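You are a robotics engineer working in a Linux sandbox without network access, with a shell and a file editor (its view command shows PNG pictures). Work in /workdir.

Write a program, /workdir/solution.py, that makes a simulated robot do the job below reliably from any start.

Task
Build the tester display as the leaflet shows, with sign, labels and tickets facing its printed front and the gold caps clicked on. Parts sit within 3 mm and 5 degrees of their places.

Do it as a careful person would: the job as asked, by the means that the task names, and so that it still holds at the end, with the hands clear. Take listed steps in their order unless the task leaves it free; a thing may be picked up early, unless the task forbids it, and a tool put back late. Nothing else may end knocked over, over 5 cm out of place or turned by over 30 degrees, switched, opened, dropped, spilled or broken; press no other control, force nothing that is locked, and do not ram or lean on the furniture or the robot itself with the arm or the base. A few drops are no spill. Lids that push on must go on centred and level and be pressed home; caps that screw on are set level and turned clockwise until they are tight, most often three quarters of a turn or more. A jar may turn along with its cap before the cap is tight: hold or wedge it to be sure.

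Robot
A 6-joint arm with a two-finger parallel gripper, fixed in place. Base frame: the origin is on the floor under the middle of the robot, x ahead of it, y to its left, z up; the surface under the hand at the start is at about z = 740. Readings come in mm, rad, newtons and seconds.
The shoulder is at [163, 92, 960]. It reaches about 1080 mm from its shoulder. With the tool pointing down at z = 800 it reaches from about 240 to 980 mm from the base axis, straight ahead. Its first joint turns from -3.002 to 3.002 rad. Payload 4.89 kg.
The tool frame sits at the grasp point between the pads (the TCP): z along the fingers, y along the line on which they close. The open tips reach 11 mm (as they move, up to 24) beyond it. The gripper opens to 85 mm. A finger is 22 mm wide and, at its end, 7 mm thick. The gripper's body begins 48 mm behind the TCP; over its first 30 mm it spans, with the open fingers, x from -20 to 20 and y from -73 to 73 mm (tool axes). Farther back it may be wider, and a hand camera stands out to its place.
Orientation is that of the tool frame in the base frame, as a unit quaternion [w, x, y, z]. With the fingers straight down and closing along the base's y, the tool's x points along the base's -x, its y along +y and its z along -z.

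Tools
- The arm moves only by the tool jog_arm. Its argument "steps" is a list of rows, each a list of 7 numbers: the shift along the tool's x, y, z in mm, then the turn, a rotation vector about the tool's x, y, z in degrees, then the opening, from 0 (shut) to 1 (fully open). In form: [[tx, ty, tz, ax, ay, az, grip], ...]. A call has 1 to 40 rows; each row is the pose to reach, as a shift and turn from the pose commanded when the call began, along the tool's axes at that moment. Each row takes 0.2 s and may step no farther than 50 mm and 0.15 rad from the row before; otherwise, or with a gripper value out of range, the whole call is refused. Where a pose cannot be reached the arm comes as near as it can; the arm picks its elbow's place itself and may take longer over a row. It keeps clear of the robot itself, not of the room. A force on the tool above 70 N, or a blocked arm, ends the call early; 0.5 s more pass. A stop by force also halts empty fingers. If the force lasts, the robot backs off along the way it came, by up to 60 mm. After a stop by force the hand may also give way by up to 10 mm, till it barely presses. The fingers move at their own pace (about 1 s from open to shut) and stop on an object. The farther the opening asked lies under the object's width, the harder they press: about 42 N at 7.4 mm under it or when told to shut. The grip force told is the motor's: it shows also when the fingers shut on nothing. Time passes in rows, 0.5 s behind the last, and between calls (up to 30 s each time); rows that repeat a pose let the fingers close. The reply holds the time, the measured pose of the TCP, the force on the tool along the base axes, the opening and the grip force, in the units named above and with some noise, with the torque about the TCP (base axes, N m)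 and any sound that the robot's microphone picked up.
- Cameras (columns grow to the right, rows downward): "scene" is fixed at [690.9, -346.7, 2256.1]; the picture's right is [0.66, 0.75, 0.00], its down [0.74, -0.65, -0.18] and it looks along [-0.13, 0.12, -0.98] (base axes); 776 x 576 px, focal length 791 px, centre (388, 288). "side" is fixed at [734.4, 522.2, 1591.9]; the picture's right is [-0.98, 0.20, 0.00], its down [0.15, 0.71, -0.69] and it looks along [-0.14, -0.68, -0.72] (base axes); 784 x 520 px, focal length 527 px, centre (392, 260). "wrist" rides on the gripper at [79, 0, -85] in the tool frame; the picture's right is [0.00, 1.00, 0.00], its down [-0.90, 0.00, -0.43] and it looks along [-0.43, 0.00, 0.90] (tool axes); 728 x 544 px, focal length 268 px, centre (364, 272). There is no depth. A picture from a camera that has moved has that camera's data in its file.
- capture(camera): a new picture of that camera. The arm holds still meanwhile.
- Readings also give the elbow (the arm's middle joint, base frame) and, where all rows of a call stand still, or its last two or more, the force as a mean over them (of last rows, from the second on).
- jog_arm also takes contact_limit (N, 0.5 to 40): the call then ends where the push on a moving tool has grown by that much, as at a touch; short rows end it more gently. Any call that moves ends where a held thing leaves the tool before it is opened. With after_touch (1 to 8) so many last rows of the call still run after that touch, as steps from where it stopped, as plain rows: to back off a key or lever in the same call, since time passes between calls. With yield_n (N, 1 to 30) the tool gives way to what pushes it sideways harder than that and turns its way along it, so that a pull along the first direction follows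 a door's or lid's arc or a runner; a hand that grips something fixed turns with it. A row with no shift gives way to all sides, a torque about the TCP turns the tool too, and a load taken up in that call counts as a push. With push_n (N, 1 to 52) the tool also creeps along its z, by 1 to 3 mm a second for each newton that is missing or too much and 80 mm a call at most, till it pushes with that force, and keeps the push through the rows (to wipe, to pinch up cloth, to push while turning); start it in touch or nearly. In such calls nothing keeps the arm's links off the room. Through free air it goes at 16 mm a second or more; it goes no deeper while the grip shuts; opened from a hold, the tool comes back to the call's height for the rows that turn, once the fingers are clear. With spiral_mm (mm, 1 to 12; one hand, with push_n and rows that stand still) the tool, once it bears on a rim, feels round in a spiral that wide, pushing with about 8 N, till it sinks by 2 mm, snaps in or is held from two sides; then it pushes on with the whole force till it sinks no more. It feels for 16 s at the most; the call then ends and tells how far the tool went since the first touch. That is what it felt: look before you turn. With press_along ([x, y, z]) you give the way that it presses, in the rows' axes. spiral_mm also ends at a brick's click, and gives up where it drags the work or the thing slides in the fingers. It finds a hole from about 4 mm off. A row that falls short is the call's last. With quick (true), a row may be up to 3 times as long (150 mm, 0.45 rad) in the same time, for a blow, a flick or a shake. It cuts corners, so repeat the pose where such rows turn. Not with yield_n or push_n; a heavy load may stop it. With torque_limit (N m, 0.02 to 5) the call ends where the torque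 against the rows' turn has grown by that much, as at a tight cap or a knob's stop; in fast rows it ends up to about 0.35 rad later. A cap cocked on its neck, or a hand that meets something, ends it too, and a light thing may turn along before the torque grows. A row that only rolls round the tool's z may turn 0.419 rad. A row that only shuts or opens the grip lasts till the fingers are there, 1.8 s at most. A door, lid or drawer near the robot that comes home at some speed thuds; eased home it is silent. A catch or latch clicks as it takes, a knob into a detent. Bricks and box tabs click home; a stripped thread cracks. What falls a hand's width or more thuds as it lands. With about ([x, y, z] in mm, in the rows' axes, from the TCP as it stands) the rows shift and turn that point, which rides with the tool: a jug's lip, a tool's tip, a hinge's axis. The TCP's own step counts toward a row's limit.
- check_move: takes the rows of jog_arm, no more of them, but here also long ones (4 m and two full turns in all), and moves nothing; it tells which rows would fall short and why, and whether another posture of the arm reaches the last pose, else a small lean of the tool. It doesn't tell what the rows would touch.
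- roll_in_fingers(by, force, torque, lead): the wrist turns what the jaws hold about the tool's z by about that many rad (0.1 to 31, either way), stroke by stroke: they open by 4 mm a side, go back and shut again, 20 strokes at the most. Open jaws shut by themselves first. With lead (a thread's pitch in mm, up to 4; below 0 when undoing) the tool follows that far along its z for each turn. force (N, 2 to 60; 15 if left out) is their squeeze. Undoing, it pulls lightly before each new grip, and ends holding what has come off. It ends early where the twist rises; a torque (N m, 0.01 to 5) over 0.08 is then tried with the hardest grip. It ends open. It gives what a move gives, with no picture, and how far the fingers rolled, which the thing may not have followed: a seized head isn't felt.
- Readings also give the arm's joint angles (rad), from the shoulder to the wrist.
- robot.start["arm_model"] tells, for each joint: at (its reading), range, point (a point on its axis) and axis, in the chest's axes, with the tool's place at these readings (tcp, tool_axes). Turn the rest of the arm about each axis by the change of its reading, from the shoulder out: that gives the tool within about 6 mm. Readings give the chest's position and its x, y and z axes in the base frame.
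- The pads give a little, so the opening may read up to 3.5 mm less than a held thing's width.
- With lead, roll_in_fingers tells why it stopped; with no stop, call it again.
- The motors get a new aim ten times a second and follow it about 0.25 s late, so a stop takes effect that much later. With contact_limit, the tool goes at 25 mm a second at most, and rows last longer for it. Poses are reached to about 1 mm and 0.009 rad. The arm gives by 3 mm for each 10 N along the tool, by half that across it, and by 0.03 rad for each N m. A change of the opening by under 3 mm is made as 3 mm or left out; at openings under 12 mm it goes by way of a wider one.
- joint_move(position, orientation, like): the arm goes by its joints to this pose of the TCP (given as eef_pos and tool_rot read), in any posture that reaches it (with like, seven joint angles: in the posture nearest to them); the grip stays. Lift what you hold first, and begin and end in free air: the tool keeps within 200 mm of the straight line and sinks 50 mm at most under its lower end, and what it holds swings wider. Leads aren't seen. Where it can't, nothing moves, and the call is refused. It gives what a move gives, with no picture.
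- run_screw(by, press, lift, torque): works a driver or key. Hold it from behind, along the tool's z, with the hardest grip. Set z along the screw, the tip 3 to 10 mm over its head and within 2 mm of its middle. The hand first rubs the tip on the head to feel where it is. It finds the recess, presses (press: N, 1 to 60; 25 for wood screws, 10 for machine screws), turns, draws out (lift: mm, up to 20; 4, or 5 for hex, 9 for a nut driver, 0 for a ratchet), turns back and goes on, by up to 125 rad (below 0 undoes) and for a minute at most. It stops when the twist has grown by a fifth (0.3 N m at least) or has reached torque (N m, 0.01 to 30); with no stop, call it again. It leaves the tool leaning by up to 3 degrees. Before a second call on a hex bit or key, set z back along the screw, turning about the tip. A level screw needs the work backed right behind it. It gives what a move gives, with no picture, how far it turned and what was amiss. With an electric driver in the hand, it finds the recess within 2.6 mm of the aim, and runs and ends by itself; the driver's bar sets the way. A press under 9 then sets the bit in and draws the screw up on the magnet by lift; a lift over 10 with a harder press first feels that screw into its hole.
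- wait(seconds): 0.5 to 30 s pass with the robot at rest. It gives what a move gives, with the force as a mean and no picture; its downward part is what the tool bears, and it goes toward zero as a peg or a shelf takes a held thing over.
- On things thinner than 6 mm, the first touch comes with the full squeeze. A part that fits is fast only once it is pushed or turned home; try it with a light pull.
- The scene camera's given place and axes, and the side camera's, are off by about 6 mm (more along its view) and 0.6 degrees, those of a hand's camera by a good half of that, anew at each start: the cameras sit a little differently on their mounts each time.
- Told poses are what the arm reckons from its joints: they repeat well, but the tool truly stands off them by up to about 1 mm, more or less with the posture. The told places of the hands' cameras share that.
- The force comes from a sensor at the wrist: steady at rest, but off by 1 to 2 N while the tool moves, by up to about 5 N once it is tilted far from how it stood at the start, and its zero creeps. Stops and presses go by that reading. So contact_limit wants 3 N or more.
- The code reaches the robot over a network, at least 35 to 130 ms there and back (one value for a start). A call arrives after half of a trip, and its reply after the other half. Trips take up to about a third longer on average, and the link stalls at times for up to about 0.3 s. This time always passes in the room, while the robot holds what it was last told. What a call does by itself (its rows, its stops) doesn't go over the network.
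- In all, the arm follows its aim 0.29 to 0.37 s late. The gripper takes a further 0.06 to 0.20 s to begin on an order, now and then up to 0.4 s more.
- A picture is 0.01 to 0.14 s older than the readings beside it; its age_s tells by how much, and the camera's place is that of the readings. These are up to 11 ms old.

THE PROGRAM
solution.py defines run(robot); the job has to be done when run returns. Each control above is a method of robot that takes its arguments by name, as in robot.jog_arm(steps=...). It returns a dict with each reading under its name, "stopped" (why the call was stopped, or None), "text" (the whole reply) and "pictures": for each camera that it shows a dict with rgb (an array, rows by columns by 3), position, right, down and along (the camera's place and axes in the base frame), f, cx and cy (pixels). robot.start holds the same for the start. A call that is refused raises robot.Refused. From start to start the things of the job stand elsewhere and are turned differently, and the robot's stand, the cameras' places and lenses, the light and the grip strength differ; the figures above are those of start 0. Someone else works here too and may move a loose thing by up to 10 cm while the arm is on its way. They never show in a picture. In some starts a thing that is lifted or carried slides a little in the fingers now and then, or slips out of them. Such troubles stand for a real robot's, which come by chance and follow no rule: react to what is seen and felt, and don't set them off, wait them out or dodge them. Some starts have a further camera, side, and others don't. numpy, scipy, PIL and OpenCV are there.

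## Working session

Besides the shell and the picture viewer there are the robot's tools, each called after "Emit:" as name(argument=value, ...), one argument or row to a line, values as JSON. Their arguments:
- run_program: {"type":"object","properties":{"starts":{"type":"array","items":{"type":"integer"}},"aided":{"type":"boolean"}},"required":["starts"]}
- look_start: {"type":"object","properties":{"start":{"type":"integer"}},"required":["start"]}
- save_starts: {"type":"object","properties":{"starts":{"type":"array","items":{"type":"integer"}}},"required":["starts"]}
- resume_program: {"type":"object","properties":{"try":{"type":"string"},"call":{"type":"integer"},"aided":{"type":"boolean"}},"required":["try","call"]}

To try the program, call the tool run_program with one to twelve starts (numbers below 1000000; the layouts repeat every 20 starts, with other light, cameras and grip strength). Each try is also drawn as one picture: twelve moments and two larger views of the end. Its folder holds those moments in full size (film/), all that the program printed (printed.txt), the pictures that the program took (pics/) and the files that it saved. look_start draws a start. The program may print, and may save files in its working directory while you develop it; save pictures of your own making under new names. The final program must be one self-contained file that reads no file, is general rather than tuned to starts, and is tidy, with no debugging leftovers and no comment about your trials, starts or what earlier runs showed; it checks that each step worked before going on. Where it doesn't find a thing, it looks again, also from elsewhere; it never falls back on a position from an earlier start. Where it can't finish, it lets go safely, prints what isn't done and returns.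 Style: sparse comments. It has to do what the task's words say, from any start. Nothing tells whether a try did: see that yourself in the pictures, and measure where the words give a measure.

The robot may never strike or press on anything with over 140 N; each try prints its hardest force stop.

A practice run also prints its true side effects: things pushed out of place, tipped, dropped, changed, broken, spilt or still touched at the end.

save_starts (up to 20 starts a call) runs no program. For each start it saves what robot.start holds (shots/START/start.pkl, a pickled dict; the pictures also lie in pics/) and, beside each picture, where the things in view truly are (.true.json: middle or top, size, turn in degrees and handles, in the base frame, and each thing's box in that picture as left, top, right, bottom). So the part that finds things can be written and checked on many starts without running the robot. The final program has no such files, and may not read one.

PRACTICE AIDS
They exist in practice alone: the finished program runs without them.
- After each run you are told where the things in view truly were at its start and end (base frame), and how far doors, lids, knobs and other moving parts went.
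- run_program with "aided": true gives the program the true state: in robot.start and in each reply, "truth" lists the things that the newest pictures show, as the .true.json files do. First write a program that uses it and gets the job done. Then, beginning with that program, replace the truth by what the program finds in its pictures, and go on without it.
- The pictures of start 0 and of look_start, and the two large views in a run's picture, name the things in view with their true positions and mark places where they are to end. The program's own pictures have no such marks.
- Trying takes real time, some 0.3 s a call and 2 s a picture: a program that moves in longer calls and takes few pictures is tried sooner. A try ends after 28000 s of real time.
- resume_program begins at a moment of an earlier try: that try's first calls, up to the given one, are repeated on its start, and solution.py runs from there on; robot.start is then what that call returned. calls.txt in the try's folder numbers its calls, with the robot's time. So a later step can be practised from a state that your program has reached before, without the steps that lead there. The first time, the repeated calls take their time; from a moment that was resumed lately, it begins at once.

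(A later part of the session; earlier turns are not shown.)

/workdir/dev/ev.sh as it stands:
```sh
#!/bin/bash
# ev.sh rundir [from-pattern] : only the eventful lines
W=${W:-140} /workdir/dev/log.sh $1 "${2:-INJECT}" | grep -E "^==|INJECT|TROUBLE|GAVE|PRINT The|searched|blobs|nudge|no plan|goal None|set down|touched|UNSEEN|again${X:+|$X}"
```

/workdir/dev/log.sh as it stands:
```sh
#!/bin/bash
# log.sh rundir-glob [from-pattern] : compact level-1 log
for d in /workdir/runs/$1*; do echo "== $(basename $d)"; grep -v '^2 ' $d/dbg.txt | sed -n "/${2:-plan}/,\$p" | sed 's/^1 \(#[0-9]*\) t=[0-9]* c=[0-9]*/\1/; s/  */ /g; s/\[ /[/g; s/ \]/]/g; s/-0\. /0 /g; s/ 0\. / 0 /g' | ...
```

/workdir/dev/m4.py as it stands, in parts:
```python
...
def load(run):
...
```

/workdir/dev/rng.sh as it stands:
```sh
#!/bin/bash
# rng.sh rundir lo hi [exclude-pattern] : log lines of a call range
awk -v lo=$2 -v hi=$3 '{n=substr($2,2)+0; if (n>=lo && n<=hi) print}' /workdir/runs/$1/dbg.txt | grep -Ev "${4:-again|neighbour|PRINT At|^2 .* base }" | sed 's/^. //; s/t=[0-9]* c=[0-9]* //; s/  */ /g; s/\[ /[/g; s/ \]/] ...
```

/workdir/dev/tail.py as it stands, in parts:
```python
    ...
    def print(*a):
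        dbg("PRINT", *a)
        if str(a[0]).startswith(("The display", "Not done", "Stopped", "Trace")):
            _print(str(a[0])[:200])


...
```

```bash
cd /workdir; dev/ev.sh 021_start120 | head -70
```

```text
== 021_start120
#78 INJECTED right post [-340.76 3.8 242.11 127.31 127.25 -0.]
#78 TROUBLE a move stopped (injected drop)
#95 again sign 0.62
#95 again right cap 0.69
#95 again steel cup 0.58
#95 blobs [[0.85 [-198. 77. 23.]]]
#105 searched right post [-192.87 78.33 26.06] 81.48 0.89
#106 no plan right post 1
#106 plan right post width 20 slants 16.37 7.50 yaw 180.00 goal None [-160. 9. 9. 0 127. -127.] 47.61
#120 set down 0.62
#133 searched right post [-160.85 -100.87 8.94] 89.79 0.89
#139 touched -2.04 True 0.61 [0.20 -0.90 2.00]
#144 plan right post width 20 slants 37.26 34.33 yaw -0.06 goal None [102. 139. 9. 0 0 -180.] 2.90
#386 TROUBLE the right post doesn't go in
#387 plan right post width 20 slants 34.50 35.09 yaw 180.54 goal None [-340. 5. 3. 0 0 1.] 5.85
#467 plan right post width 20 slants 34.81 35.98 yaw 179.77 goal None [-160. -100. 0 0 0 0.] 9.06
#471 set down -0.88
#489 again sign 0.58
#489 again left cap 0.55
#489 again right cap 0.59
#489 again steel cup 0.59
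#489 blobs [[0.33 [-161. -110. 18.]]]
#499 searched right post [-159.55 -110.98 109.26] 0.00 0.65
#510 searched right post [-159.62 -110.56 109.3] 0.00 0.73
#510 blobs [[1.49 [-235. -20. 11.]] [0.03 [-330. -82. 18.]] [0.02 [-340. -3. 28.]] [0.01 [-390. -5. 33.]]]
#521 searched left cap [-234.98 -20.15 11.45] 0.00 0.70
#563 TROUBLE the sign isn't where it was
#579 again right cap 0.67
#579 again steel cup 0.60
#579 blobs [[1.10 [-312. 182. 18.]] [0.04 [-441. -156. 26.]] [0.04 [-421. 158. 40.]] [0.03 [-395. 124. 32.]]]
#589 searched sign [-305.56 128.82 47.77] 6.23 0.39
#600 searched sign [-305.54 129.04 45.99] 6.44 0.37
#611 searched sign [-305.64 129.05 47.52] 6.05 0.51
#625 blobs [[1.08 [-307. 186. 16.]] [0.06 [-441. -150. 30.]] [0.02 [-386. -163. 11.]] [0.02 [-45. -164. 21.]]]
#635 searched sign [-305.66 128.87 47.57] 6.20 0.39
#646 searched sign [-305.49 129.24 45.69] 6.43 0.36
#647 TROUBLE the sign isn't to be found
#663 again left cap 0.69
#663 again right cap 0.68
#663 again steel cup 0.57
#663 blobs [[1.10 [-314. 181. 17.]] [0.07 [-31. -163. 16.]] [0.07 [-354. -163. 11.]] [0.04 [-399. 122. 35.]]]
#673 searched sign [-305.59 128.93 47.86] 6.11 0.52
#684 searched sign [-304.62 127.87 46.48] 7.07 0.38
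#695 searched sign [-305.25 129.31 45.61] 7.02 0.33
#707 blobs [[1.06 [-299. 189. 16.]] [0.05 [-41. -163. 14.]] [0.05 [-395. 122. 33.]] [0.04 [-440. -164. 22.]]]
#717 searched sign [-305.51 128.85 47.93] 6.10 0.39
#728 searched sign [-305.7 128.85 47.64] 6.16 0.45
#739 searched sign [-304.28 127.38 46.91] 6.86 0.36
#750 searched sign [-305.7 128.86 47.56] 6.25 0.49
#751 TROUBLE the sign isn't to be found
#767 again right cap 0.66
#767 again steel cup 0.56
#767 blobs [[1.11 [-314. 181. 18.]] [0.06 [-46. -162. 15.]] [0.05 [-442. -156. 26.]] [0.04 [335. -162. 16.]]]
#777 searched sign [-305.57 128.89 47.9] 6.21 0.38
#788 searched sign [-304.8 127.97 46.8] 7.04 0.36
#799 searched sign [-305.42 128.84 45.91] 5.94 0.33
#813 blobs [[1.07 [-318. 186. 16.]] [0.06 [-46. -162. 15.]] [0.05 [-442. -156. 26.]] [0.04 [335. -162. 16.]]]
#823 searched sign [-305.73 128.99 47.76] 6.11 0.41
#834 searched sign [-304.29 127.34 47.] 6.69 0.37
#845 searched sign [-305.33 129.1 46.05] 6.15 0.34
#846 TROUBLE the sign isn't to be found
#862 again right cap 0.68
#862 again steel cup 0.59
#862 blobs [[1.10 [-313. 181. 18.]] [0.05 [-442. -155. 27.]] [0.04 [-372. -163. 11.]] [0.04 [-52. -162. 15.]]]
#872 searched sign [-305.74 128.87 47.96] 6.10 0.41
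#883 searched sign [-305.3 128.88 46.01] 6.39 0.37
#894 searched sign [-305.25 129.47 45.23] 7.40 0.32
#908 blobs [[1.08 [-307. 186. 16.]] [0.07 [-442. -150. 29.]] [0.04 [-372. -163. 11.]] [0.02 [-43. -164. 19.]]]
#918 searched sign [-305.53 128.89 47.79] 6.14 0.39
```

```bash
cd /workdir; dev/ev.sh 021_start129 | head -70
```

```text
== 021_start129
#42 INJECTED left post [-340.77 0.76 241.14 -110.46 110.3 28.99]
#42 TROUBLE a move stopped (injected drop)
#59 again steel cup 0.65
#59 blobs [[1.17 [-85. 111. 38.]]]
#69 searched left post [-81.63 111.54 35.76] 90.13 0.89
#70 no plan left post 1
#70 plan left post width 18 slants 7.50 7.50 yaw 60.00 goal None [-355. 94. 10. 23. 88. -23.] 62.12
#89 set down 2.38
#102 searched left post [-268.49 44.74 9.8] 90.06 0.87
#103 no plan left post 1
#103 plan left post width 18 slants 15.00 15.00 yaw 60.00 goal None [455. -34. 10. -111. 29. 111.] 72.27
#114 set down -0.19
#124 searched left post [360.52 20.53 9.99] 89.93 0.86
#125 no plan left post 1
#125 plan left post width 18 slants 0.00 0.00 yaw -60.00 goal None [285. -35. 10. -24. 88. 24.] 44.67
#137 set down -0.57
#147 searched left post [379.86 19.46 9.86] 89.94 0.86
#148 no plan left post 1
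#148 plan left post width 18 slants 30.00 60.00 yaw 89.79 goal None [-341. 5. 4. 0 0 -180.] 24.62
#168 set down 0.50
#181 searched left post [-341.11 5.56 113.65] 0.00 0.47
#197 again steel cup 0.68
#197 blobs [[0.16 [-422. 34. 28.]] [0.13 [-345. 13. 50.]] [0.00 [-440. 70. -7.]]]
#207 searched left post [-340.9 5.53 113.57] 0.00 0.43
#208 no plan left post 1
#208 plan left post width 20 slants 30.00 30.00 yaw -0.20 goal None [-341. 5. 4. 0 0 -180.] 6.88
#223 set down -0.48
#235 searched left post [-341.29 5.38 113.48] 0.00 0.47
#251 again sign 0.67
#251 again steel cup 0.64
#251 blobs [[0.15 [-421. 33. 29.]] [0.12 [-346. 12. 50.]]]
#261 searched left post [-341.15 5.59 113.43] 0.00 0.43
#272 searched left post [-341.1 5.38 113.79] 0.00 0.55
#273 no plan left post 1
#273 plan left post width 20 slants 30.00 30.00 yaw -0.21 goal None [-341. 5. 4. 0 0 -180.] 6.88
#294 set down -0.60
#306 searched left post [-340.99 5.5 113.75] 0.00 0.48
#322 again sign 0.68
#322 again steel cup 0.66
#322 blobs [[0.12 [-421. 33. 28.]] [0.12 [-345. 13. 50.]]]
#332 searched left post [-341.08 5.53 113.73] 0.00 0.43
#343 searched left post [-341.13 5.36 113.51] 0.00 0.55
#344 no plan left post 1
#344 plan left post width 20 slants 30.00 30.00 yaw -0.21 goal None [-341. 5. 4. 0 0 -180.] 6.88
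#359 set down -0.51
#371 searched left post [-340.73 5.5 113.49] 0.00 0.48
#387 again sign 0.67
#387 again steel cup 0.66
#387 blobs [[0.14 [-420. 32. 30.]] [0.12 [-346. 13. 50.]]]
#397 searched left post [-340.69 5.48 113.57] 0.00 0.43
#408 searched left post [-340.85 5.28 113.67] 0.00 0.54
#409 no plan left post 1
#409 plan left post width 20 slants 30.00 30.00 yaw -0.20 goal None [-341. 5. 4. 0 0 -180.] 6.88
#427 set down -0.46
#439 searched left post [-340.74 5.48 113.73] 0.00 0.49
#455 again sign 0.68
#455 again steel cup 0.67
#455 blobs [[0.12 [-346. 13. 50.]] [0.11 [-421. 33. 28.]]]
#465 searched left post [-340.71 5.47 113.73] 0.00 0.43
#476 searched left post [-340.98 5.42 113.58] 0.00 0.53
#477 no plan left post 1
#477 plan left post width 20 slants 30.00 30.00 yaw -0.22 goal None [-341. 5. 4. 0 0 -180.] 6.88
#518 set down -0.57
#530 searched left post [-340.63 5.75 113.8] 0.00 0.48
#546 again sign 0.65
#546 again steel cup 0.65
#546 blobs [[0.16 [-422. 34. 28.]] [0.14 [-346. 14. 50.]]]
#556 searched left post [-340.77 5.76 113.6] 0.00 0.43
#567 searched left post [-340.39 5.53 113.64] 0.00 0.53
```

```bash
cd /workdir; N=70 dev/rng.sh 021_start120 105 215 | cut -c1-170 | head -70
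```

```text
#105 likely 0 [0.62] 90.00 [758.35 -127.47 767.04]
#105 likely 0 [0.61] 90.00 [756.9 -127.47 761.89]
#105 likely 1 [0.78] 81.13 [758.78 -122.01 772.13]
#105 likely 1 [0.73] 98.06 [757.17 -125.78 772.29]
#105 fit 92.50 0.21 0.64 0.53 -12.98
#105 fit 92.16 0.32 0.61 0.63 -12.33
#105 fit 90.44 0.29 0.42 0.50 -11.02
#105 fit 90.45 0.33 0.64 0.65 -11.34
#105 fit 88.12 0.34 0.60 0.64 -12.48
#105 fit 88.10 0.23 0.65 0.55 -12.67
#105 fit 89.55 0.32 0.61 0.63 -11.09
#105 fit 89.55 0.33 0.42 0.54 -11.08
#105 fit 92.35 0.14 0.68 0.49 -12.88
#105 fit 92.44 0.22 0.51 0.47 -12.93
#105 fit 89.27 0.24 0.34 0.41 -13.00
#105 fit 90.26 0.21 0.54 0.48 -12.16
#105 fit 90.16 0.31 0.53 0.58 -12.81
#105 fit 90.16 0.31 0.60 0.61 -12.79
#105 fit 90.85 0.41 0.56 0.69 -12.54
#105 fit 90.86 0.41 0.37 0.59 -12.57
#105 fit 81.31 0.47 0.75 0.80 -1.85
#105 fit 81.32 0.58 0.63 0.85 -1.93
#105 fit 81.48 0.89 0.46 1.08 -0.61
#105 fit 81.23 0.77 0.60 1.03 -0.46
#105 fit 98.72 0.54 0.60 0.80 -1.81
#105 fit 98.86 0.46 0.71 0.78 -1.57
#105 fit 98.95 0.63 0.64 0.91 -0.49
#105 fit 98.80 0.74 0.48 0.93 -0.50
#105 fit 98.69 0.23 0.77 0.57 -2.54
#105 fit 99.06 0.33 0.57 0.57 -1.92
#105 fit 98.79 0.57 0.46 0.76 -0.82
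#105 fit 98.82 0.48 0.63 0.75 -0.90
#105 fit 81.61 0.31 0.66 0.60 -2.89
#105 fit 82.01 0.23 0.71 0.55 -3.22
#105 fit 81.15 0.59 0.62 0.86 -0.28
#105 fit 81.14 0.67 0.46 0.86 -0.28
#105 searched right post [-192.87 78.33 26.06] 81.48 0.89
#105 marks right post 0.34 0.00
#106 jog 1 {} [-0.17 0.15 0.29 0.22 0.09 0.14] [-0.70 -0.60 -0.40] 84.80 0.10 None 
#106 no plan right post 1
#106 plan right post width 20 slants 16.37 7.50 yaw 180.00 goal None [-160. 9. 9. 0 127. -127.] 47.61
#107 jog 1 {} [-0.06 0.28 0.46 -0.01 0.06 -0.24] [-0.50 -0.60 -0.40] 34.00 0.00 None 
#107 travel 0.12 85 57 [-154.46 99.58 86.1] [18.00 10.87]
#108 jog 33 {} [0.36 -0.07 0.23 0.06 -0.22 0.19] [0.80 -0.30 -0.20] 34.00 0.10 None 
#109 jog 24 {} [0.14 -0.1 0.47 0.15 0 -0.02] [-0.10 -0.10 0.50] 34.00 0.00 None 
#110 hover [-0.26 0.03 -1.73 0 -0.02 0.] 0.98
#110 marks right post 0.00 0.00
#111 jog 1 {} [0.13 -0.27 0.5 -0.03 -0.13 0.04] [0.20 -0.10 1.00] 34.00 0.10 None 
#112 jog 5 {'contact_limit': 6} [0.01 -0.04 -0.33 -0.02 -0.1 0.03] [0.40 -0.20 1.10] 34.00 0.00 None 
#113 jog 1 {} [0.19 -0.13 -0.03 -0.03 -0.13 0.04] [0.10 -0.80 0.90] 34.00 0.10 None 
#114 jog 1 {} [0.18 -0.01 -0.04 -0.02 -0.1 0.03] [0.30 -0.90 0.80] 20.00 28.00 None 
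#114 gripped 20.00 [0.30 -0.90 0.80] [0.23 -0.04 -0.05 -0.03 -0.13 0.04]
#115 jog 6 {} [-0.04 -0.14 0.38 -0.02 -0.1 0.03] [0.10 -0.20 -0.10] 20.00 28.40 None 
#115 travel 0.12 85 57 [-159.82 -147.38 51.2] [-1.75 9.07]
#116 jog 34 {} [-0.53 0.06 0.16 0.07 -0.02 0.1] [0.30 -0.50 -0.70] 20.00 27.60 None 
#117 jog 23 {} [-0.07 0.12 -0.1 0 -0.09 -0.35] [0.40 -0.20 -0.50] 20.00 27.50 None 
#118 in hand [0.29 0.41 0.23 0.01 -0.32 -0.12] [0.86 0.68 0.72 0.56 -0.10 -0.12 0.69] 20.00
#119 jog 1 {} [-0.19 0.53 -0.51 0.08 0.07 -0.28] [0.00 -0.10 -0.30] 20.00 28.00 None 
#120 jog 12 {'contact_limit': 3} [0.25 0.47 -0.03 0.06 0.05 -0.21] [-0.10 0.10 1.00] 20.00 27.10 stopped in row 9: the force on the tool changed by as
#120 set down 0.62
#121 jog 1 {} [0.32 0.4 -0.04 0.06 0.05 -0.21] [-0.20 -0.10 0.30] 32.50 0.00 None 
#122 jog 4 {} [0.1 0.31 -0.11 0.06 0.05 -0.21] [-0.10 -0.10 -0.70] 32.50 0.00 None 
#122 travel 0.12 85 63 [-215.62 -100. 174.83] [12.80 18.00]
#123 jog 36 {} [0.05 -0.29 -0.21 0.01 -0.07 0.19] [-0.30 -0.10 -0.50] 32.50 0.00 None 
#124 jog 27 {} [-0.15 -0.2 0.8 0.01 -0.22 0.06] [-0.10 0.00 1.20] 32.50 0.10 None 
#125 travel 0.12 85 20 [-160. -155.62 174.83] [18.00 18.00]
#126 jog 20 {} [-0.58 0.15 -0.34 0.22 0.13 0.01] [0.40 -0.70 0.70] 32.50 0.10 None 
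#127 travel 0.12 85 9 [-160. -36.02 171.78] [18.00 18.00]
#128 jog 9 {} [-0.07 -0.09 -0.14 -0.05 0.34 0.24] [-0.10 0.10 -0.60] 32.50 0.10 None 
#129 travel 0.12 85 28 [-104.38 -100. 174.83] [18.00 18.00]
```

```bash
cd /workdir; cat dev/p2.py
```

```text
# ---------------------------------------------------------------- the kit and the leaflet

TABLE_Z = 740.0
MAT_SIZE, MAT_THICKNESS = (866.0, 320.0), 9.0
BASE_THICKNESS, LEAFLET_WIDTH, WALL_Y = 26.0, 420.0, 485.0
POST_X, POST_Y, SUPPORT_X, SHELF_Y, POT_Y, TICKET_Y = 107.5, 71.0, 118.0, 21.0, -41.0, -78.0
POT_XS, TESTER_XS = (-96.0, -32.0, 32.0, 96.0), (-81.0, -27.0, 27.0, 81.0)
POST_TOP, GROOVE, SHOULDER, SHELF_TOP = 210.0, 60.0, 66.0, 18.0
LABEL_HALF_ANGLE, LABEL_HEIGHTS = 52.0, np.arange(19.0, 56.0, 1.5)


class Plate(Shape):
    """A white board with slots (x, y, width, depth) and round wells (x, y, radius) in its top."""

    def __init__(self, size, bottom, top, slots, wells):
        self.size, self.slots, self.wells = size, slots, wells
        edges = [rectangle(*size, top, spacing=5)]
        edges += [rectangle(w, d, top, x, y, hole=True) for x, y, w, d in slots]
        edges += [circle(r, top, x, y, hole=True, count=28) for x, y, r in wells]
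        super().__init__([block(*size, bottom, top)], edges, bright=True)

    def over_holes(self, points):
        x, y = points[:, :2].T
        return np.any([(np.abs(x - a) < w / 2) & (np.abs(y - b) < d / 2) for a, b, w, d in self.slots]
                      + [np.hypot(x - a, y - b) < radius for a, b, radius in self.wells], axis=0)

    def drawing(self, cell):
        x, y = grid_of(np.array(self.size) / 2 + 9, cell / 3)
        shade = np.where((np.abs(x) < self.size[0] / 2) & (np.abs(y) < self.size[1] / 2), 1.0, 0.55)
        for cx, cy, width, depth in self.slots:
            shade[(np.abs(x - cx) < width / 2) & (np.abs(y - cy) < depth / 2)] = 0.3
        for cx, cy, radius in self.wells:
            shade[np.hypot(x - cx, y - cy) < radius] = 0.8
        return cv2.resize(shade.astype(np.float32), None, fx=1 / 3, fy=1 / 3,
                          interpolation=cv2.INTER_AREA)


def grid_of(half, cell):
    return np.meshgrid(*[np.arange(-(h // cell), h // cell + 1) * cell for h in half])


def post_shape():
    middle = POST_TOP / 2
    edges = prism([(-10, -9, middle), (10, -9, middle), (10, 9, middle), (-10, 9, middle)],
                  (0, 0, middle))
    edges = edges[(edges[:, 0] < 9.9) | (np.abs(edges[:, 1]) > 3.9) | (edges[:, 2] < middle)]
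    mouth = [(10, -3.9, POST_TOP), (4, -3.9, POST_TOP), (4, 3.9, POST_TOP), (10, 3.9, POST_TOP)]
    return Shape([block(20, 18, 0, POST_TOP), drum(3.1, POST_TOP, POST_TOP + 9)],
                 [edges] + [line(a, b, UP) for a, b in zip(mouth, mouth[1:])])


def stepped(width, shoulder, upper_width, top):
    half = [(width / 2, 0), (width / 2, shoulder), (upper_width / 2, shoulder), (upper_width / 2, top)]
    return half + [(-a, z) for a, z in half[::-1]]


def spots(xs, ys, zs):
    return np.array(list(itertools.product(xs, ys, zs)), float)


@dataclass(eq=False)
class Kind:
    shape: Shape
    core: np.ndarray            # points well inside it, to find it by its colour
    widths: dict                # tool yaw in its frame: width between the pads
    grips: list                 # x and height of the grip's middle, and how far the tips go beyond
    margins: tuple = (14, 12)   # how much wider the fingers open to take it and to leave it
    rack: tuple = None          # width, depth and height of its share of the rack that it comes in
    squeeze: float = 10         # how far under its width the fingers are sent
    spins: tuple = (0,)         # the turns in which it fits its place
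    leans: tuple = (0, 10, -10, 15, 20, -20, 25, -25, 30, -30, 35, -35, 40, -40)
    pinches: tuple = ()         # frames and widths at which to take it when it has fallen
    twins: tuple = ((0, 0),)    # flips and turns after which it looks much the same
    prints: tuple = ()          # other colours than its own, and the solids within which it has them
    plain: float = 0.65         # the share of its outline that a good view bears out at least

    @property
    def round(self):
        return self.shape.solids[0].round

    def twin(self, flip, spin):
        body = {POST: POST_TOP, CAP: 12}.get(self, self.shape.height)
        return shift(z=body / 2) @ turn(y=flip) @ turn(z=spin) @ shift(z=-body / 2)


def all_round(width):
    return dict.fromkeys(ANY_WAY, width)


def end_to_end(middle, length, x=0.0):
    return shift(x, 0, middle) @ turn(x=90), {90: length, -90: length}


ANY_WAY = tuple(range(-180, 180, 10))
END_FOR_END = ((0, 0), (180, 0))
FOUR_WAYS = tuple(itertools.product((0, 180), (0, 180)))
BASE = Plate((272.4, 182.3), -BASE_THICKNESS, 0,
             [(s * POST_X, POST_Y, 20.5, 18.3) for s in (-1, 1)]
             + [(s * SUPPORT_X, SHELF_Y, 8.4, 58.3) for s in (-1, 1)]
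             + [(x, TICKET_Y, 40.8, 3.5) for x in POT_XS[:3]], [(x, POT_Y, 21.8) for x in POT_XS])
MAT = Shape([block(*MAT_SIZE, -MAT_THICKNESS, 0)], [rectangle(*MAT_SIZE, 0, hole=True, spacing=10)],
            bright=True)
RACK_FLOOR = 4.0

POST_WIDTHS = {0: 20, 180: 20, 90: 18, -90: 18}
POST = Kind(post_shape(), spots([0], [0], range(40, 205, 20)), POST_WIDTHS, [(0, 194, 15)],
            rack=(64, 46, 22), pinches=[(shift(z=z), POST_WIDTHS) for z in (185, 160, 130)],
            twins=tuple(itertools.product((0, 180), (0, 180, 90, -90))))
SIGN = Kind(Shape([block(206, 3, 0, 58), block(184, 3, 58, 88)],
                  [prism([(a, 0, z) for a, z in stepped(205.6, 58, 183.6, 88)], (0, 1.5, 0)),
                   loop([(-90, -1.5, 2), (90, -1.5, 2), (90, -1.5, 86), (-90, -1.5, 86)],
                        (0, -1, 0), None)]),
            spots([-84, -36, 0, 40, 84], [0], [20, 76]), {90: 3, -90: 3},
            [(x, 70, 15) for x in (0, 15, -15, 25, -25, 35, -35)], (18, 14), rack=(236, 36, 17),
            pinches=[end_to_end(29, 58, x) for x in (96, -96, 99, -99)],
            twins=FOUR_WAYS, prints=[("white", block(220, 9, -9, 99)), ("sign", block(180, 2.5, 2, 86, y=-2)),
                                     ("gold", drum(21, 0.7, 4).at(shift(-61, 0, 44) @ turn(x=90)))])
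CAP = Kind(Shape([drum(12.4, 0, 12)], [circle(12.4, 0, face=-UP), circle(12.4, 12, face=0 * UP),
                                       circle(3.3, 0, hole=True, face=-UP, count=12)], dome=(10.9, 12.5)),
           spots([-6, 0, 6], [-6, 0, 6], [11]), all_round(24.8), [(0, 8, 6), (0, 9, 3.5), (0, 10, 2.5)],
           spins=ANY_WAY, leans=(0, 10, -10, 20, -20, 30, -30), twins=END_FOR_END,
           pinches=[(shift(z=10), all_round(24.8)), end_to_end(11.7, 23.4)])
SUPPORT = Kind(Shape([block(8, 58, 0, SHOULDER), block(8, 28, SHOULDER, 84)],
                     [prism([(0, a, z) for a, z in stepped(57.8, 65.6, 28, 83.6)], (4, 0, 0))]),
               spots([0], [-22, 0, 22], [25, 42, 60]), {0: 8, 180: 8}, [(0, 66, 15)],
               rack=(64, 82, 15), spins=(0, 180),
               pinches=[(shift(z=55), {0: 8, 180: 8}), (shift(z=76), {90: 28, -90: 28}),
                        (shift(z=45), {90: 58, -90: 58})])
SHELF = Kind(Plate((268.1, 56.2), 0, SHELF_TOP, [(s * SUPPORT_X, 0, 8.9, 28.9) for s in (-1, 1)],
                   [(x, 0, 15.9) for x in TESTER_XS]),
             None, {0: 31, 180: 31}, [(0, 14, 3.5)], (16, 12), spins=(0, 180), leans=(0, 6, 9))
TESTER = Kind(Shape([drum(14.9, 2, 67), drum(10.4, 72, 86.5)],
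                    [circle(10.4, 86.5), circle(14.9, 1.5, face=-UP)]),
              np.vstack([spots([-5, 5], [-5, 5], [68, 80]), spots([-8, 8], [0], [8])]),
              all_round(30), [(0, 60, 8)], (12, 8),
              pinches=[(shift(z=z), all_round(width)) for z, width in ((54, 30), (32, 30), (80, 20.8))],
              twins=END_FOR_END, prints=[("white", block(24, 12, 17, 57, y=-14))])
POT = Kind(Shape([drum(20.6, 1, 24), drum(21.2, 24, 34.7), drum(20, 34.7, 36)],
                 [circle(20, 36), circle(21.2, 34.7), circle(21.2, 24, face=-UP), circle(20.3, 0.3, face=-UP)]),
           np.vstack([circle(16, 30, count=10)[:, :3], circle(16, 8, count=6)[:, :3]]),
           all_round(42), [(0, 28, 8)], (12, 8), squeeze=3, twins=END_FOR_END, plain=0.5,
           pinches=[(shift(z=20), all_round(42)), end_to_end(18, 36)])
CUP = Kind(Shape([drum(20.9, 0, 45)],
                 [circle(20.9, 45), circle(19.6, 45, hole=True), circle(20.9, 0, face=-UP)]),
           np.vstack([circle(15, 45, count=10)[:, :3], circle(7, 45, count=4)[:, :3]]),
           all_round(41.8), [(0, 34, 10)], (12, 8), spins=ANY_WAY,
           pinches=[(shift(z=24), all_round(41.8))], twins=END_FOR_END, plain=0.5,
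           prints=[("mirror", drum(25, -2, 47))])
TICKET = Kind(Shape([block(40, 3, 0, 27.8)],
                    [prism([(-19.9, 0, 0), (19.9, 0, 0), (19.9, 0, 27.7), (-19.9, 0, 27.7)],
                           (0, 1.5, 0))]),
              spots([-16, -8, 0, 8, 16], [0], [24]), {0: 40, 180: 40}, [(0, 20, 6)], (12, 8),
              rack=(84, 36, 11), squeeze=3, twins=FOUR_WAYS,
              pinches=[(shift(z=z), {0: 40, 180: 40}) for z in (22, 25, 14)] + [end_to_end(13.9, 27.8)])

# Hue, its tolerance, and the range of saturation.
COLOURS = {"mat": (211, 25, 0.10, 0.42), "wood": (26, 9, 0.40, 0.90), "sign": (156, 20, 0.22, 1),
           "gold": (42, 8, 0.45, 1), "pink": (340, 18, 0.33, 1), "teal": (179, 14, 0.36, 1),
           "orange": (28, 9, 0.62, 1), "purple": (268, 20, 0.30, 1), "green": (118, 26, 0.20, 1),
           "blue": (220, 12, 0.45, 1), "brown": (18, 9, 0.28, 0.85), "steel": (0, 999, -1, 0.16),
           "white": (0, 999, -1, 0.09), "dark": (0, 999, -1, 1)}
BRIGHTNESS = {"steel": (25, 160), "white": (90, 999), "dark": (-1, 35)}


@dataclass(eq=False)
class Part:
    """A part, its place on the base, how deep it sinks in there, and the parts that take it."""
    name: str
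    kind: Kind
    colour: str
    place: np.ndarray
    depth: float
    hosts: tuple = ()
    pose: np.ndarray = None     # None while it isn't known where it is
    home: np.ndarray = None     # where it stood in its rack
    last_seen: np.ndarray = None
    doubted: bool = False
    done: bool = False
    clicked: bool = False
    flaw: str = None

    @property
    def colours(self):
        return list(dict.fromkeys([self.colour] + [colour for colour, _ in self.kind.prints]))

    @property
    def own_colours(self):
        return (self.colour, "white") if self.kind is SIGN else (self.colour,)

    @property
    def fallen(self):
        return tilt(self.pose) > 20

    def lose(self, pose=None):
        self.last_seen = apply(self.pose if pose is None else pose, self.kind.shape.middle)
        self.pose = None

    def solids(self):
        return [solid.at(self.pose) for solid in self.kind.shape.bulk]


def leaflet():
    """The parts in the order of the leaflet's steps 2 to 9; step 1 is the base."""
    sides = (("left", -1), ("right", 1))
    post_foot = support_foot = -18.0
    post_top, shelf_foot = post_foot + POST_TOP, support_foot + SHOULDER
    posts = [Part(f"{side} post", POST, "wood", standing((s * POST_X, POST_Y, post_foot), 90 + 90 * s),
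                  -post_foot) for side, s in sides]
    sign = Part("sign", SIGN, "sign", shift(0, POST_Y, post_top - GROOVE), GROOVE, posts)
    caps = [Part(f"{side} cap", CAP, "gold", shift(s * POST_X, POST_Y, post_top), 9, [post])
            for (side, s), post in zip(sides, posts)]
    supports = [Part(f"{side} support", SUPPORT, "wood", shift(s * SUPPORT_X, SHELF_Y, support_foot),
                     -support_foot) for side, s in sides]
    shelf = Part("shelf", SHELF, "white", shift(0, SHELF_Y, shelf_foot), 20, supports)
    testers = [Part(f"{colour} tester", TESTER, colour, shift(x, SHELF_Y, shelf_foot + SHELF_TOP - 12),
                    12, [shelf]) for colour, x in zip(("pink", "teal", "orange", "purple"), TESTER_XS)]
    creams = list(zip(("green", "blue", "brown"), POT_XS))
    pots = [Part(f"{colour} pot", POT, colour, shift(x, POT_Y, -8), 8) for colour, x in creams]
    cup = Part("steel cup", CUP, "steel", shift(POT_XS[3], POT_Y, -8), 8)
    tickets = [Part(f"{colour} ticket", TICKET, colour, shift(x, TICKET_Y, -8), 8) for colour, x in creams]
    return [*posts, sign, *caps, *supports, shelf, *testers, *pots, cup, *tickets]
```

```bash
cd /workdir; N=400 dev/rng.sh 021_start120 133 200 "jog|travel|fit |likely" | cut -c1-150 | head -40; python3 - <<'E'
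import pickle,glob
for f in sorted(glob.glob('/workdir/runs/021_start120/truth/*.pkl')):
    n=int(f[-8:-4])
    if n in (105,133,137,138,143,144,150,151,152,153,154,155,156,157,158,159,160,161,162,163,164,165):
        for t in pickle.load(open(f,'rb')):
            if 'post' in t['name']: print(n,{k:v for k,v in t.items() if k!='box'})
E
```

```text
#133 searched right post [-160.85 -100.87 8.94] 89.79 0.89
#133 marks right post 0.71 -0.11
#134 plan right post width 20 slants 52.50 37.50 yaw -0.00 goal 0 [102. 139. 8. 0 0 -180.] 8.68
#137 hover [-1.36 0 -2.03 0 0.31 0.] 0.74
#137 marks right post 0.00 0.00
#137 neighbour left cap 0.80
#137 neighbour right cap 0.89
#139 touched -2.04 True 0.61 [0.20 -0.90 2.00]
#141 gripped 20.00 [-0.50 -0.80 2.50] [1.96 -0.27 0.99 -0.08 -0.2 0.06]
#144 in hand [-1.71 0.28 0.8 -0.13 3.06 0.1] [0.49 0.43 0.43 0.41 0.05 0.05 0.82] 20.00
#144 base [0.35 0.35 0.6 0 0 0.06] 0.96
#144 plan right post width 20 slants 37.26 34.33 yaw -0.06 goal None [102. 139. 9. 0 0 -180.] 2.90
#146 in hand [-0.02 0.03 0.02 -0.02 0.03 0.06] [0.97 0.91 0.93 0.91 0.36 0.17 0.60] 20.00
#146 base [-0.17 -0.37 0.01 0 0 0.03] 0.96
#153 descent [0.00 0.00] 16.48 [-0.10 -0.50 0.80] None
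#156 descent [0.80 0.00] 18.11 [-0.50 -0.30 0.20] None
#162 descent [0.40 0.69] 18.19 [-0.20 -0.40 0.00] None
#165 descent [-0.40 0.69] 17.61 [-0.20 0.10 0.10] None
#168 descent [-0.80 0.00] 17.90 [-0.20 -0.10 0.10] None
#174 descent [-0.40 -0.69] 17.99 [-0.40 -0.30 0.30] None
#180 descent [0.40 -0.69] 18.00 [0.00 -0.10 0.50] None
#184 in hand [-0.01 0.03 0.14 -0.02 -0.2 0.01] [1.00 0.88 0.93 0.92 0.37 0.17 0.79] 20.00
#184 base [0.42 0.27 0.19 0 0 -0.09] 0.96
#188 descent [0.00 0.00] 16.28 [0.00 0.00 1.10] None
#191 descent [0.80 0.00] 18.20 [0.00 -0.50 0.20] None
#197 descent [0.40 0.69] 17.60 [0.10 0.00 -0.20] None
105 {'name': 'grooved post', 'centre': [743.0, -221.0, 866.0], 'size': [20.0, 18.0, 219.0], 'yaw': -136.0, 'tilt': 0, 'foot_top_z': [757.0, 976.0]}
105 {'name': 'grooved post', 'centre': [759.0, -122.0, 775.0], 'size': [20.0, 18.0, 219.0], 'yaw': 159.0, 'tilt': 81, 'foot_top_z': [749.0, 802.0]}
133 {'name': 'grooved post', 'centre': [743.0, -221.0, 866.0], 'size': [20.0, 18.0, 219.0], 'yaw': -135.0, 'tilt': 0, 'foot_top_z': [757.0, 976.0]}
133 {'name': 'grooved post', 'centre': [610.0, -18.0, 758.0], 'size': [20.0, 18.0, 219.0], 'yaw': 45.0, 'tilt': 90, 'foot_top_z': [749.0, 767.0]}
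137 {'name': 'grooved post', 'centre': [743.0, -221.0, 866.0], 'size': [20.0, 18.0, 219.0], 'yaw': -135.0, 'tilt': 0, 'foot_top_z': [757.0, 976.0]}
137 {'name': 'grooved post', 'centre': [610.0, -18.0, 758.0], 'size': [20.0, 18.0, 219.0], 'yaw': 45.0, 'tilt': 90, 'foot_top_z': [749.0, 767.0]}
144 {'name': 'grooved post', 'centre': [743.0, -221.0, 866.0], 'size': [20.0, 18.0, 219.0], 'yaw': -135.0, 'tilt': 0, 'foot_top_z': [757.0, 976.0]}
144 {'name': 'grooved post', 'centre': [591.0, -372.0, 904.0], 'size': [20.0, 18.0, 219.0], 'yaw': 45.0, 'tilt': 0, 'foot_top_z': [795.0, 1014.0]}
```

```bash
cd /workdir; cat dev/p5.py
```

```text
# ---------------------------------------------------------------- the bench

TALLEST = 235.0
WRIST_RADIUS = 52.0
SIGHT = np.array([[79.0, 0.0, -85.0], [-0.17, 0.0, 0.985]])


def gap(points, solids, enough):
    """The least distance from the points to the solids, as far as it is under enough."""
    low, high = points.min(0) - enough, points.max(0) + enough
    for solid in solids:
        extent = np.abs(solid.pose[:3, :3]) @ solid.half
        if (solid.pose[:3, 3] + extent > low).all() and (solid.pose[:3, 3] - extent < high).all():
            enough = min(enough, solid.distance(points).min())
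    return enough


class Bench:
    """Knows what stands where, and takes the hand and its camera from place to place in between."""

    def __init__(self, robot):
        self.robot, self.arm = robot, Arm(robot)
        self.parts = leaflet()
        self.mat = self.base = self.leaflet = None
        self.surveyed, self.asides = False, itertools.cycle((70, -50, 130))
        self.held = self.hold = None
        self.error, self.balance, self.mounts = np.eye(4), None, []
        self.rng = np.random.default_rng(0)

    def part_of(self, kind):
        return next(part for part in self.parts if part.kind is kind)

    def standing_about(self, *but):
        return [p for p in self.parts if p.pose is not None and p is not self.held and p not in but]

    def things(self, *but):
        solids = [solid for part in self.standing_about(*but) for solid in part.solids()]
        return solids + ([] if self.base is None or BASE in but else [BASE.solids[0].at(self.base)])

    def racks(self):
        return [block(*p.kind.rack[:2], -RACK_FLOOR, p.kind.rack[2] - RACK_FLOOR).at(p.home)
                for p in self.parts if p.home is not None]

    def floors(self):
        return [MAT.solids[0].at(self.mat), block(3000, 3000, -99, -MAT_THICKNESS).at(self.mat)]

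    def grounds(self):
        return self.floors() + [BASE.solids[0].at(self.base)]

    def clear_of_ground(self, points):
        """Each point's distance from table, mat and base, with the base's holes left free."""
        on_base = apply(inv(self.base), points)
        base = np.where(BASE.over_holes(on_base), on_base[:, 2] + 18, BASE.distance(on_base))
        return np.min([base] + [solid.distance(points) for solid in self.floors()], axis=0)

    def cloths(self):
        return [block(300, 500, -MAT_THICKNESS, 25, s * (MAT_SIZE[0] / 2 + 160)).at(self.mat) for s in (-1, 1)]

    def room(self):
        """The wall and the leaning leaflet behind the mat, the cloths beside it, and the robot's stand."""
        foot, width = shift(0, MAT_SIZE[1] / 2 + 30, -MAT_THICKNESS), 1800
        if self.leaflet is not None:
            foot, width = inv(self.mat) @ self.leaflet @ shift(y=-12), LEAFLET_WIDTH + 100
        solids = [block(width, 200, 0, 380, 0, 100).at(foot @ turn(x=-27)),
                  block(3000, 200, -99, 1500, 0, WALL_Y + 100)]
        if not self.surveyed:
            solids.append(block(MAT_SIZE[0] + 40, MAT_SIZE[1] + 40, 0, TALLEST))
        stand = [drum(200, -999, -110).at(shift(*self.arm.shoulder)), drum(120, -110, 90).at(shift(*self.arm.shoulder))]
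        cloths = [cloth for cloth in self.cloths()
                  if all(cloth.distance(part.pose[None, :3, 3]) > 8 + 50 * part.fallen for part in self.standing_about())]
        return [solid.at(self.mat) for solid in solids] + cloths + stand

    def obstacles(self, *but):
        return self.room() + self.racks() + self.things(*but)

    def clearance(self, pose, opening, solids, enough, laden=False):
        points = hand_points(round(opening))
        if laden and self.held:
            points = np.vstack([points, apply(self.hold, self.held.kind.shape.skin)])
        wrist = gap(self.arm.posture(pose).balls, solids, enough + WRIST_RADIUS) - WRIST_RADIUS
        return gap(apply(pose, points), solids, wrist) if wrist > 0 else wrist

    def within_reach(self, pose):
        inward = unit((self.arm.shoulder - pose[:3, 3]) * (1, 1, 0))
        for _ in range(60):
            if self.arm.posture(pose).stretch > 0.965:
                pose = shift(*10 * inward) @ pose
        return pose

    def routes(self, start, goal):
        """Ways from start to goal: straight, over the top, by the front, and then any way round."""
        yield [goal]
        top = max(start[2, 3], goal[2, 3])
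        forward = -self.mat[:3, 1]
        options = itertools.product((0, 30, 70, 120, 180, 250, 330), (0, 50, 90, 150), (0, 50, 150))
        for rise, out, back in sorted(options, key=sum):
            ends = shift(*out * forward) @ start, shift(*back * forward) @ goal
            above = [self.within_reach(raised(pose, top + rise - pose[2, 3])) for pose in ends]
            yield [ends[0], *above, ends[1], goal]
        rng = np.random.default_rng(0)
        for size in np.linspace(60, 260, 300):
            ends = [raised(pose, rng.choice((0, 25, 60))) for pose in (start, goal)]
            vias = [self.within_reach(shift(*size * rng.uniform((-1, -1, 0), 1)) @ pose) for pose in ends]
            yield [ends[0], *vias, ends[1], goal]

    def travel(self, goal):
        arm, start = self.arm, self.arm.aim
        solids = self.obstacles() + self.floors()
        opening = arm.width if self.held else max(arm.width, arm.opening)
        ends = [(pose[:3, 3], self.clearance(pose, opening, solids, 18, True)) for pose in (start, goal)]
        rooms = {}

        def free(pose, widening):
            key = pose.round(2).tobytes()
            if key not in rooms:
                reached = arm.reaches(pose, 0.01) or norm((pose - start)[:3, 3]) < 40
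                rooms[key] = self.clearance(pose, opening, solids, 20, True) if reached else -np.inf
            return rooms[key] >= min(18, *(room - 1.5 + widening * norm(pose[:3, 3] - end)
                                           for end, room in ends))

        for widening, count in ((0.12, 85), (0.04, 85), (0.04, None), (0.0, None)):
            for route in itertools.islice(self.routes(start, goal), count):
                if all(free(pose, widening) for pose in route):
                    poses = [pose for a, b in zip([start] + route, route)
                             if not np.allclose(a, b, atol=1e-3) for pose in arm.sweep(a, b)]
                    if all(free(pose, widening) for pose in poses):
                        dbg(" travel", widening, count, len(poses), untwist(inv(self.mat) @ goal)[:3], [e[1] for e in ends], level=2)  #dbg
                        return arm.follow(poses)
        raise NoWay("there is no free way for the hand")

    def vantage(self, point, distance, yaw=0.0, lean=0.0):
        """A tool pose from which the camera sees a point well, or None."""
        solids = self.obstacles() + self.floors()
        pose = frame((self.mat @ pointing_down(yaw, lean))[:3, :3])
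        pose = shift(*point - apply(pose, SIGHT[0] + distance * SIGHT[1])) @ pose
        for rise in range(0, 200, 20):
            tried = self.within_reach(raised(pose, rise))
            if self.arm.reaches(tried) and self.clearance(tried, self.arm.width, solids, 25, True) >= 22:
                return tried
        return None

    def look(self):
        view = View(self.robot.capture(camera="wrist")["pictures"]["wrist"])
        if self.balance is None:
            white = white_of(view)
            self.balance = white.mean() / white
        view.rgb *= self.balance
        self.mounts.append(untwist(inv(self.arm.pose) @ view.told))
        view.tool = view.told @ inv(twist(np.median(self.mounts, axis=0)))
        view.camera = view.told @ self.error
        view.blockers = [solid.at(view.tool, 0.3) for solid in finger_solids(self.arm.width + 1.2)]
        dbg_view(view)  #dbg
        return view

    def look_from(self, stations):
        views = []
        for station in stations:
            pose = self.vantage(*station)
            if pose is not None:
                with contextlib.suppress(NoWay):
                    self.travel(pose)
                    views.append(self.look())
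        return views

    def overview(self, aside=0):
        side = 1 if apply(inv(self.mat), self.arm.aim[:3, 3])[0] > 0 else -1
        there = [(apply(self.mat, (side * x, aside - 40, 0)), 410) for x in (330, 110, -110, -330)]
        back = [(apply(self.mat, (side * x, aside - 30, 0)), 450, 0, 25) for x in (-270, 0, 270)]
        return self.look_from(there + back)

    def look_round(self, point, distance):
        turns = (-90, 30), (0, 30), (0, -10), (90, 30), (160, 20)
        return self.look_from([(point, distance, *turning) for turning in turns])


class Surveyor(Bench):
    """Finds the mat, the base and the parts, and the hand camera's true place."""

    def find_mat(self):
        for _ in range(4):
            picture = self.robot.capture(camera="scene")["pictures"]["scene"]
            self.mat = find_mat([View(picture)], self.arm.pose[:3, 3])
            if self.mat is not None:
                if self.mat[:3, 1] @ (self.mat[:3, 3] - self.arm.shoulder) < 0:
                    self.mat = self.mat @ turn(z=180)
                return
            inward = unit((self.arm.shoulder - self.arm.aim[:3, 3]) * (1, 1, 0))
            self.arm.glide(shift(*40 * inward + 50 * UP) @ self.arm.aim)
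        raise Trouble("the mat isn't to be seen")

    def find_base(self, views):
        """The base's rough pose; views gains closer ones."""
        for _ in range(2):
            base = find_plate(BASE, views, self.mat, BASE_THICKNESS, 0.25)
            middle = (self.mat if base is None else base)[:3, 3]
            views += self.look_from([(middle, 340, 90), (middle, 340, -90)])
            if base is not None:
                return standing(middle, heading(base))
        raise Trouble("the base isn't to be seen")

    def calibrate(self, views, span):
        fits = [fit(BASE, self.base, [view], (span, span, 0.7 * span, 0, 0, span / 8), (20, 20, 9, 1, 1, 2),
                    blockers=self.things(BASE)) for view in views]
        good = [(view, pose) for view, (pose, share) in zip(views, fits) if share > 0.5]
        dbg("calibration shares", [share for _, share in fits])  #dbg
        if len(good) < 3:
            raise Trouble("the base isn't seen well enough")
        self.error, self.base = calibrate(*zip(*good), self.base)
        dbg("calibration", untwist(self.error), untwist(self.base))  #dbg
        self.mat[2, 3] = self.base[2, 3] - BASE_THICKNESS
        for view in views:
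            view.camera = view.told @ self.error

    def survey(self):
        self.surveyed, self.base = False, None
        for part in self.parts:
            part.pose = part.home = None
        self.find_mat()
        views = self.overview()
        self.base = self.find_base(views)
        self.calibrate(views, 12)
        self.mat, _ = fit(MAT, self.mat, views, (40, 40, 0, 0, 0, 4), (50, 50, 0, 0, 0, 5),
                          blockers=self.things())
        self.leaflet = find_leaflet(views, self.mat)
        order = (SHELF, POST, SIGN, TESTER, SUPPORT, POT, CAP, TICKET, CUP)
        for part in sorted(self.parts, key=lambda p: order.index(p.kind)):
            pose, score = self.locate(part, views)
            part.pose = pose if score > 0.42 else None
        self.surveyed = all(part.pose is not None for part in self.parts if part.kind is POST)
        middle = self.base[:3, 3]
        views += self.look_from([(middle, 200, -90), (middle, 230, 0, 25), (middle, 190, 0, -10),
                                 (middle, 200, 90), (middle, 220, 170, -15)])
        self.calibrate(views, 3)
        for part in self.standing_about():
            part.pose = self.facing(part, self.refit(part, part.pose, views, 2)[0], views)
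            if part.kind.rack:
                part.home = standing(part.pose[:3, 3], heading(part.pose))
        self.find_missing(views)
        self.surveyed = True

    def survey_again(self):
        """Looks whether the base and the loose parts are still where they were, and finds them if not."""
        views = self.overview()
        try:
            self.follow_base(views)
        except Trouble:
            self.move_base(self.find_base(views))
            self.follow_base(views, 6)
        for part in self.standing_about():
            if not part.done:
                pose, score = self.rate(part, part.pose, views, 3)
                dbg("again", part.name, score, level=1 + (score > 0.7))  #dbg
                if score < 0.55 or norm((pose - part.pose)[:3, 3]) > 3:
                    part.lose()
        self.find_missing(views)

    def find_missing(self, views):
        for part in self.parts:
            if part.pose is None:
                part.pose = self.search(part, views)
        if any(part.pose is None for part in self.parts):
            views = views + self.overview(next(self.asides))
            for part in self.parts:
                if part.pose is None:
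                    part.pose = self.search(part, views)

    def move_base(self, base):
        for part in self.parts:
            if part.done:
                part.pose = base @ inv(self.base) @ part.pose
        self.base = base

    def follow_base(self, views, span=3):
        hiding = self.held.solids() if self.held else []
        base, share = fit(BASE, self.base, views, (span, span, 0, 0, 0, span / 6), (5, 5, 1, 0, 0, 1),
                          blockers=self.things(BASE) + hiding)
        dbg("base", untwist(inv(self.base) @ base), share, level=1 + (share > 0.8))  #dbg
        if share < 0.5:
            raise Trouble("the base isn't where it was")
        self.move_base(base)

    def refit(self, part, pose, views, span):
        """A loose part's pose and the share of its outline that is borne out."""
        kind, askew = part.kind, tilt(pose) > 3
        yaw = 0 if kind.round and tilt(pose) < 8 else 10
        loose = np.array([30, 30, 0.6, 0, 0, yaw])
        if len(views) > 2 and askew:
            loose[2:5] = 4, 8, 8
        elif len(views) > 2 and kind is SIGN:
            loose[3] = 3
        racked = kind.rack and tilt(pose) < 8
        axes = standing(apply(pose, kind.shape.middle * (tilt(pose) > 20)), heading(pose))
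        pose, share = fit(kind.shape, pose, views, (span, span, 0, 0, 0, min(span, yaw, 6)), loose, axes,
                          blockers=self.things(part) + ([] if racked else self.racks()),
                          floor=self.mat[2, 3] + kind.rack[2] + 1 if racked else -np.inf)
        return self.rested(part, pose), share

    def rested(self, part, pose):
        """The pose of a fallen part, put right on the surface that it lies on."""
        if tilt(pose) < 20:
            return pose
        shape, up = part.kind.shape, pose[2, :3]
        if norm(up - up.round()) * shape.radius < 1.5 and not part.kind.round:
            pose = pose @ shift(*shape.middle) @ turn(*np.degrees(np.cross(up.round(), up))) @ shift(*-shape.middle)
        air = gap(apply(pose, shape.skin), self.grounds(), 9)
        return raised(pose, -air * (abs(air) < 2))

    def rate(self, part, guess, views, span):
        pose, share = self.refit(part, guess, views, span)
        return pose, share * min(1.0, 0.4 + colour_share(part, pose, views, self.things(part)))

    def guesses(self, part, views):
        """Poses in which a part may be standing on the mat or in its rack."""
        kind, others = part.kind, self.things(part)
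        if kind is SHELF:
            levels = (0, BASE_THICKNESS) if self.surveyed else (0,)
            return [find_plate(kind.shape, views, self.mat, level, 0.0, others) for level in levels]
        poses = [pose for pose in colour_peaks(kind, part.colour, views, self.mat)
                 if gap(apply(pose, [(0, 0, 12)]), others, 9) > 6
                 and sum(view.shows(apply(pose, kind.core), others).mean() > 0.6 for view in views) > 1][:8]
        if kind is SIGN:
            poses += [pose @ shift(y=-2) @ turn(x=-3) for pose in poses]
        if kind is POT:
            for pose in list(poses):
                on_mat = apply(inv(self.mat), pose[:3, 3])
                over = np.abs(on_mat[:2]) - np.array(MAT_SIZE) / 2
                if over.max() > -5:
                    out = np.sign(on_mat) * np.r_[over == over.max(), 0]
                    poses.append(pose @ shift(*-5 * out - 4 * UP) @ turn(*14 * np.cross(UP, out)))
                    poses.append(raised(pose, -MAT_THICKNESS))
        return poses

    def locate(self, part, views):
        """The pose of a part that stands upright, and how well the views bear it out."""
        pose, score = None, 0.0
        for guess in self.guesses(part, views):
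            if guess is not None and score < 0.85:
                pose, score = max((pose, score), self.rate(part, guess, views, 9), key=lambda f: f[1])
        dbg("located", part.name, None if pose is None else untwist(inv(self.mat) @ pose), score)  #dbg
        return None if pose is None else self.facing(part, pose, views), score

    def alike(self, part):
        """For each of a part's colours the other things that may show it."""
        table = [(3000, 1000, -10, -9, 0, s * (MAT_SIZE[1] / 2 + 498)) for s in (-1, 1)]
        table += [(1000, 3000, -10, -9, s * (MAT_SIZE[0] / 2 + 498)) for s in (-1, 1)]
        small = self.things(part, BASE, self.part_of(SHELF))
        others = {"white": self.things(part) + [block(*piece).at(self.mat) for piece in table],
                  "wood": small + self.racks(), "gold": small + self.cloths()}
        return {colour: [solid.at(np.eye(4), 1) for solid in others.get(colour, small)]
                for colour in part.colours}

    def scrutinise(self, part, views, around):
        """The pose of a part that lies in any way around a point, and how well close views bear it out."""
        kind, about, best = part.kind, self.things(part) + self.racks(), (0.0, None, 0.0)
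        under = circle(kind.shape.radius, 0)[:, :3] + around * (1, 1, 0)
        floor = next(z for z in self.mat[2, 3] + np.arange(-10, 30) if self.clear_of_ground(under + z * UP).max() > 0)
        likeness = Likeness(part, views, self.alike(part), about, around, floor - 1)
        twins = np.array([kind.twin(*twin) for twin in kind.twins])
        swing = 180 / kind.shape.radius
        span = np.array([1.5, 1.5, 1.5 + kind.shape.height / 40, swing, swing, 0 if kind.round else 2])
        guesses = [(pose, tipping) for tipping in (0, 1) for pose in likeness.likely_poses(twins, tipping)]
        guesses += [] if part.pose is None else [(part.pose, 0)]
        for (pose, tipping), twin in itertools.product(guesses, twins):
            pose = pose @ twin
            pose, share = fit(kind.shape, pose, views, span, 2 * span, pose @ shift(*kind.shape.middle),
                              blockers=about)
            skin = apply(pose, kind.shape.skin)
            colours = likeness.colours(pose[None, :3, :3], apply(pose, [kind.shape.middle]))[0]
            share += np.clip(marks(part, pose, views, about), -0.1, 0.1)
            worth = share + colours / 2 - 0.04 * tipping
            dbg("  fit", tilt(pose), share, colours, worth, gap(skin, about + self.floors(), 9), level=2)  #dbg
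            if gap(skin, about + self.floors(), 9) < 4 and self.clear_of_ground(skin).min() > -3 and worth > best[0]:
                best = worth, pose, share * min(1.0, 0.5 + 1.5 * colours)
        _, pose, share = best
        if pose is None:
            return None, 0.0
        if tilt(pose) < 3:
            pose = standing(pose[:3, 3], heading(pose))
        dbg("searched", part.name, apply(inv(self.mat) @ pose, kind.shape.middle), tilt(pose), share)  #dbg
        return self.rested(part, self.facing(part, pose, views)), share

    def look_closely(self, part, point):
        views, part.doubted = self.look_round(point, 150 + part.kind.shape.radius), True
        dbg_state(self, "searched " + part.name, middle=point, close=len(views))  #dbg
        return self.scrutinise(part, views, point) if len(views) > 1 else (None, 0.0)

    def whereabouts(self, part, views):
        """Places at which a part's colour shows in views from afar, the likeliest first."""
        alike = self.alike(part)
        hiding = self.grounds() + self.room()
        hiding += [solid.at(np.eye(4), 2) for solid in self.things(part, BASE) + self.racks()]
        floors = self.grounds() + self.racks() + [s for p in self.standing_about() if p.kind is SHELF for s in p.solids()]
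        images = [np.max([evidence(view, colour, alike[colour]) for colour in part.own_colours], axis=0)
                  for view in views]
        near = self.base[:3, 3] if part.last_seen is None else part.last_seen
        return blobs(part.kind.shape, views, images, self.mat, hiding, floors, near)

    def search(self, part, views):
        """The pose of a part that may stand or lie anywhere, or None."""
        upright, score = self.locate(part, views)
        places = self.whereabouts(part, views)[:3]
        if score > 0.42:
            part.pose = upright
            places.insert(0, apply(upright, part.kind.shape.middle))
        if part.last_seen is not None:
            places.append(np.r_[part.last_seen[:2], self.base[2, 3]])
        best = (upright, score - 0.1)
        for i, place in enumerate(places):
            if all(norm(place - other) > 0.6 * part.kind.shape.radius for other in places[:i]):
                best = max(best, self.look_closely(part, place), key=lambda found: found[1])
                if best[1] > 0.66:
                    break
        return best[0] if best[1] > 0.55 else None

    def facing(self, part, pose, views):
        """A part's pose, turned as its groove or its print shows."""
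        kind, others = part.kind, self.things(part)
        if kind is TESTER and tilt(pose) < 20:
            return pose @ turn(z=label_turn(pose, views, others))
        if kind is POT and tilt(pose) < 20:
            for view in sorted(views, key=lambda v: norm(v.camera[:3, 3] - pose[:3, 3])):
                angle = lettering_turn(part, pose, view)
                if angle is not None:
                    return pose @ turn(z=angle)
        if kind.round:
            return pose
        near = [view for view in views if kind is POST or norm(view.camera[:3, 3] - pose[:3, 3]) < 260]
        front, back = (marks(part, pose @ turn(z=spin), near, others) for spin in (0, 180))
        dbg("marks", part.name, front, back, level=1 + (front > back - 0.02))  #dbg
        return pose @ turn(z=180) if back > front + 0.09 else pose
```

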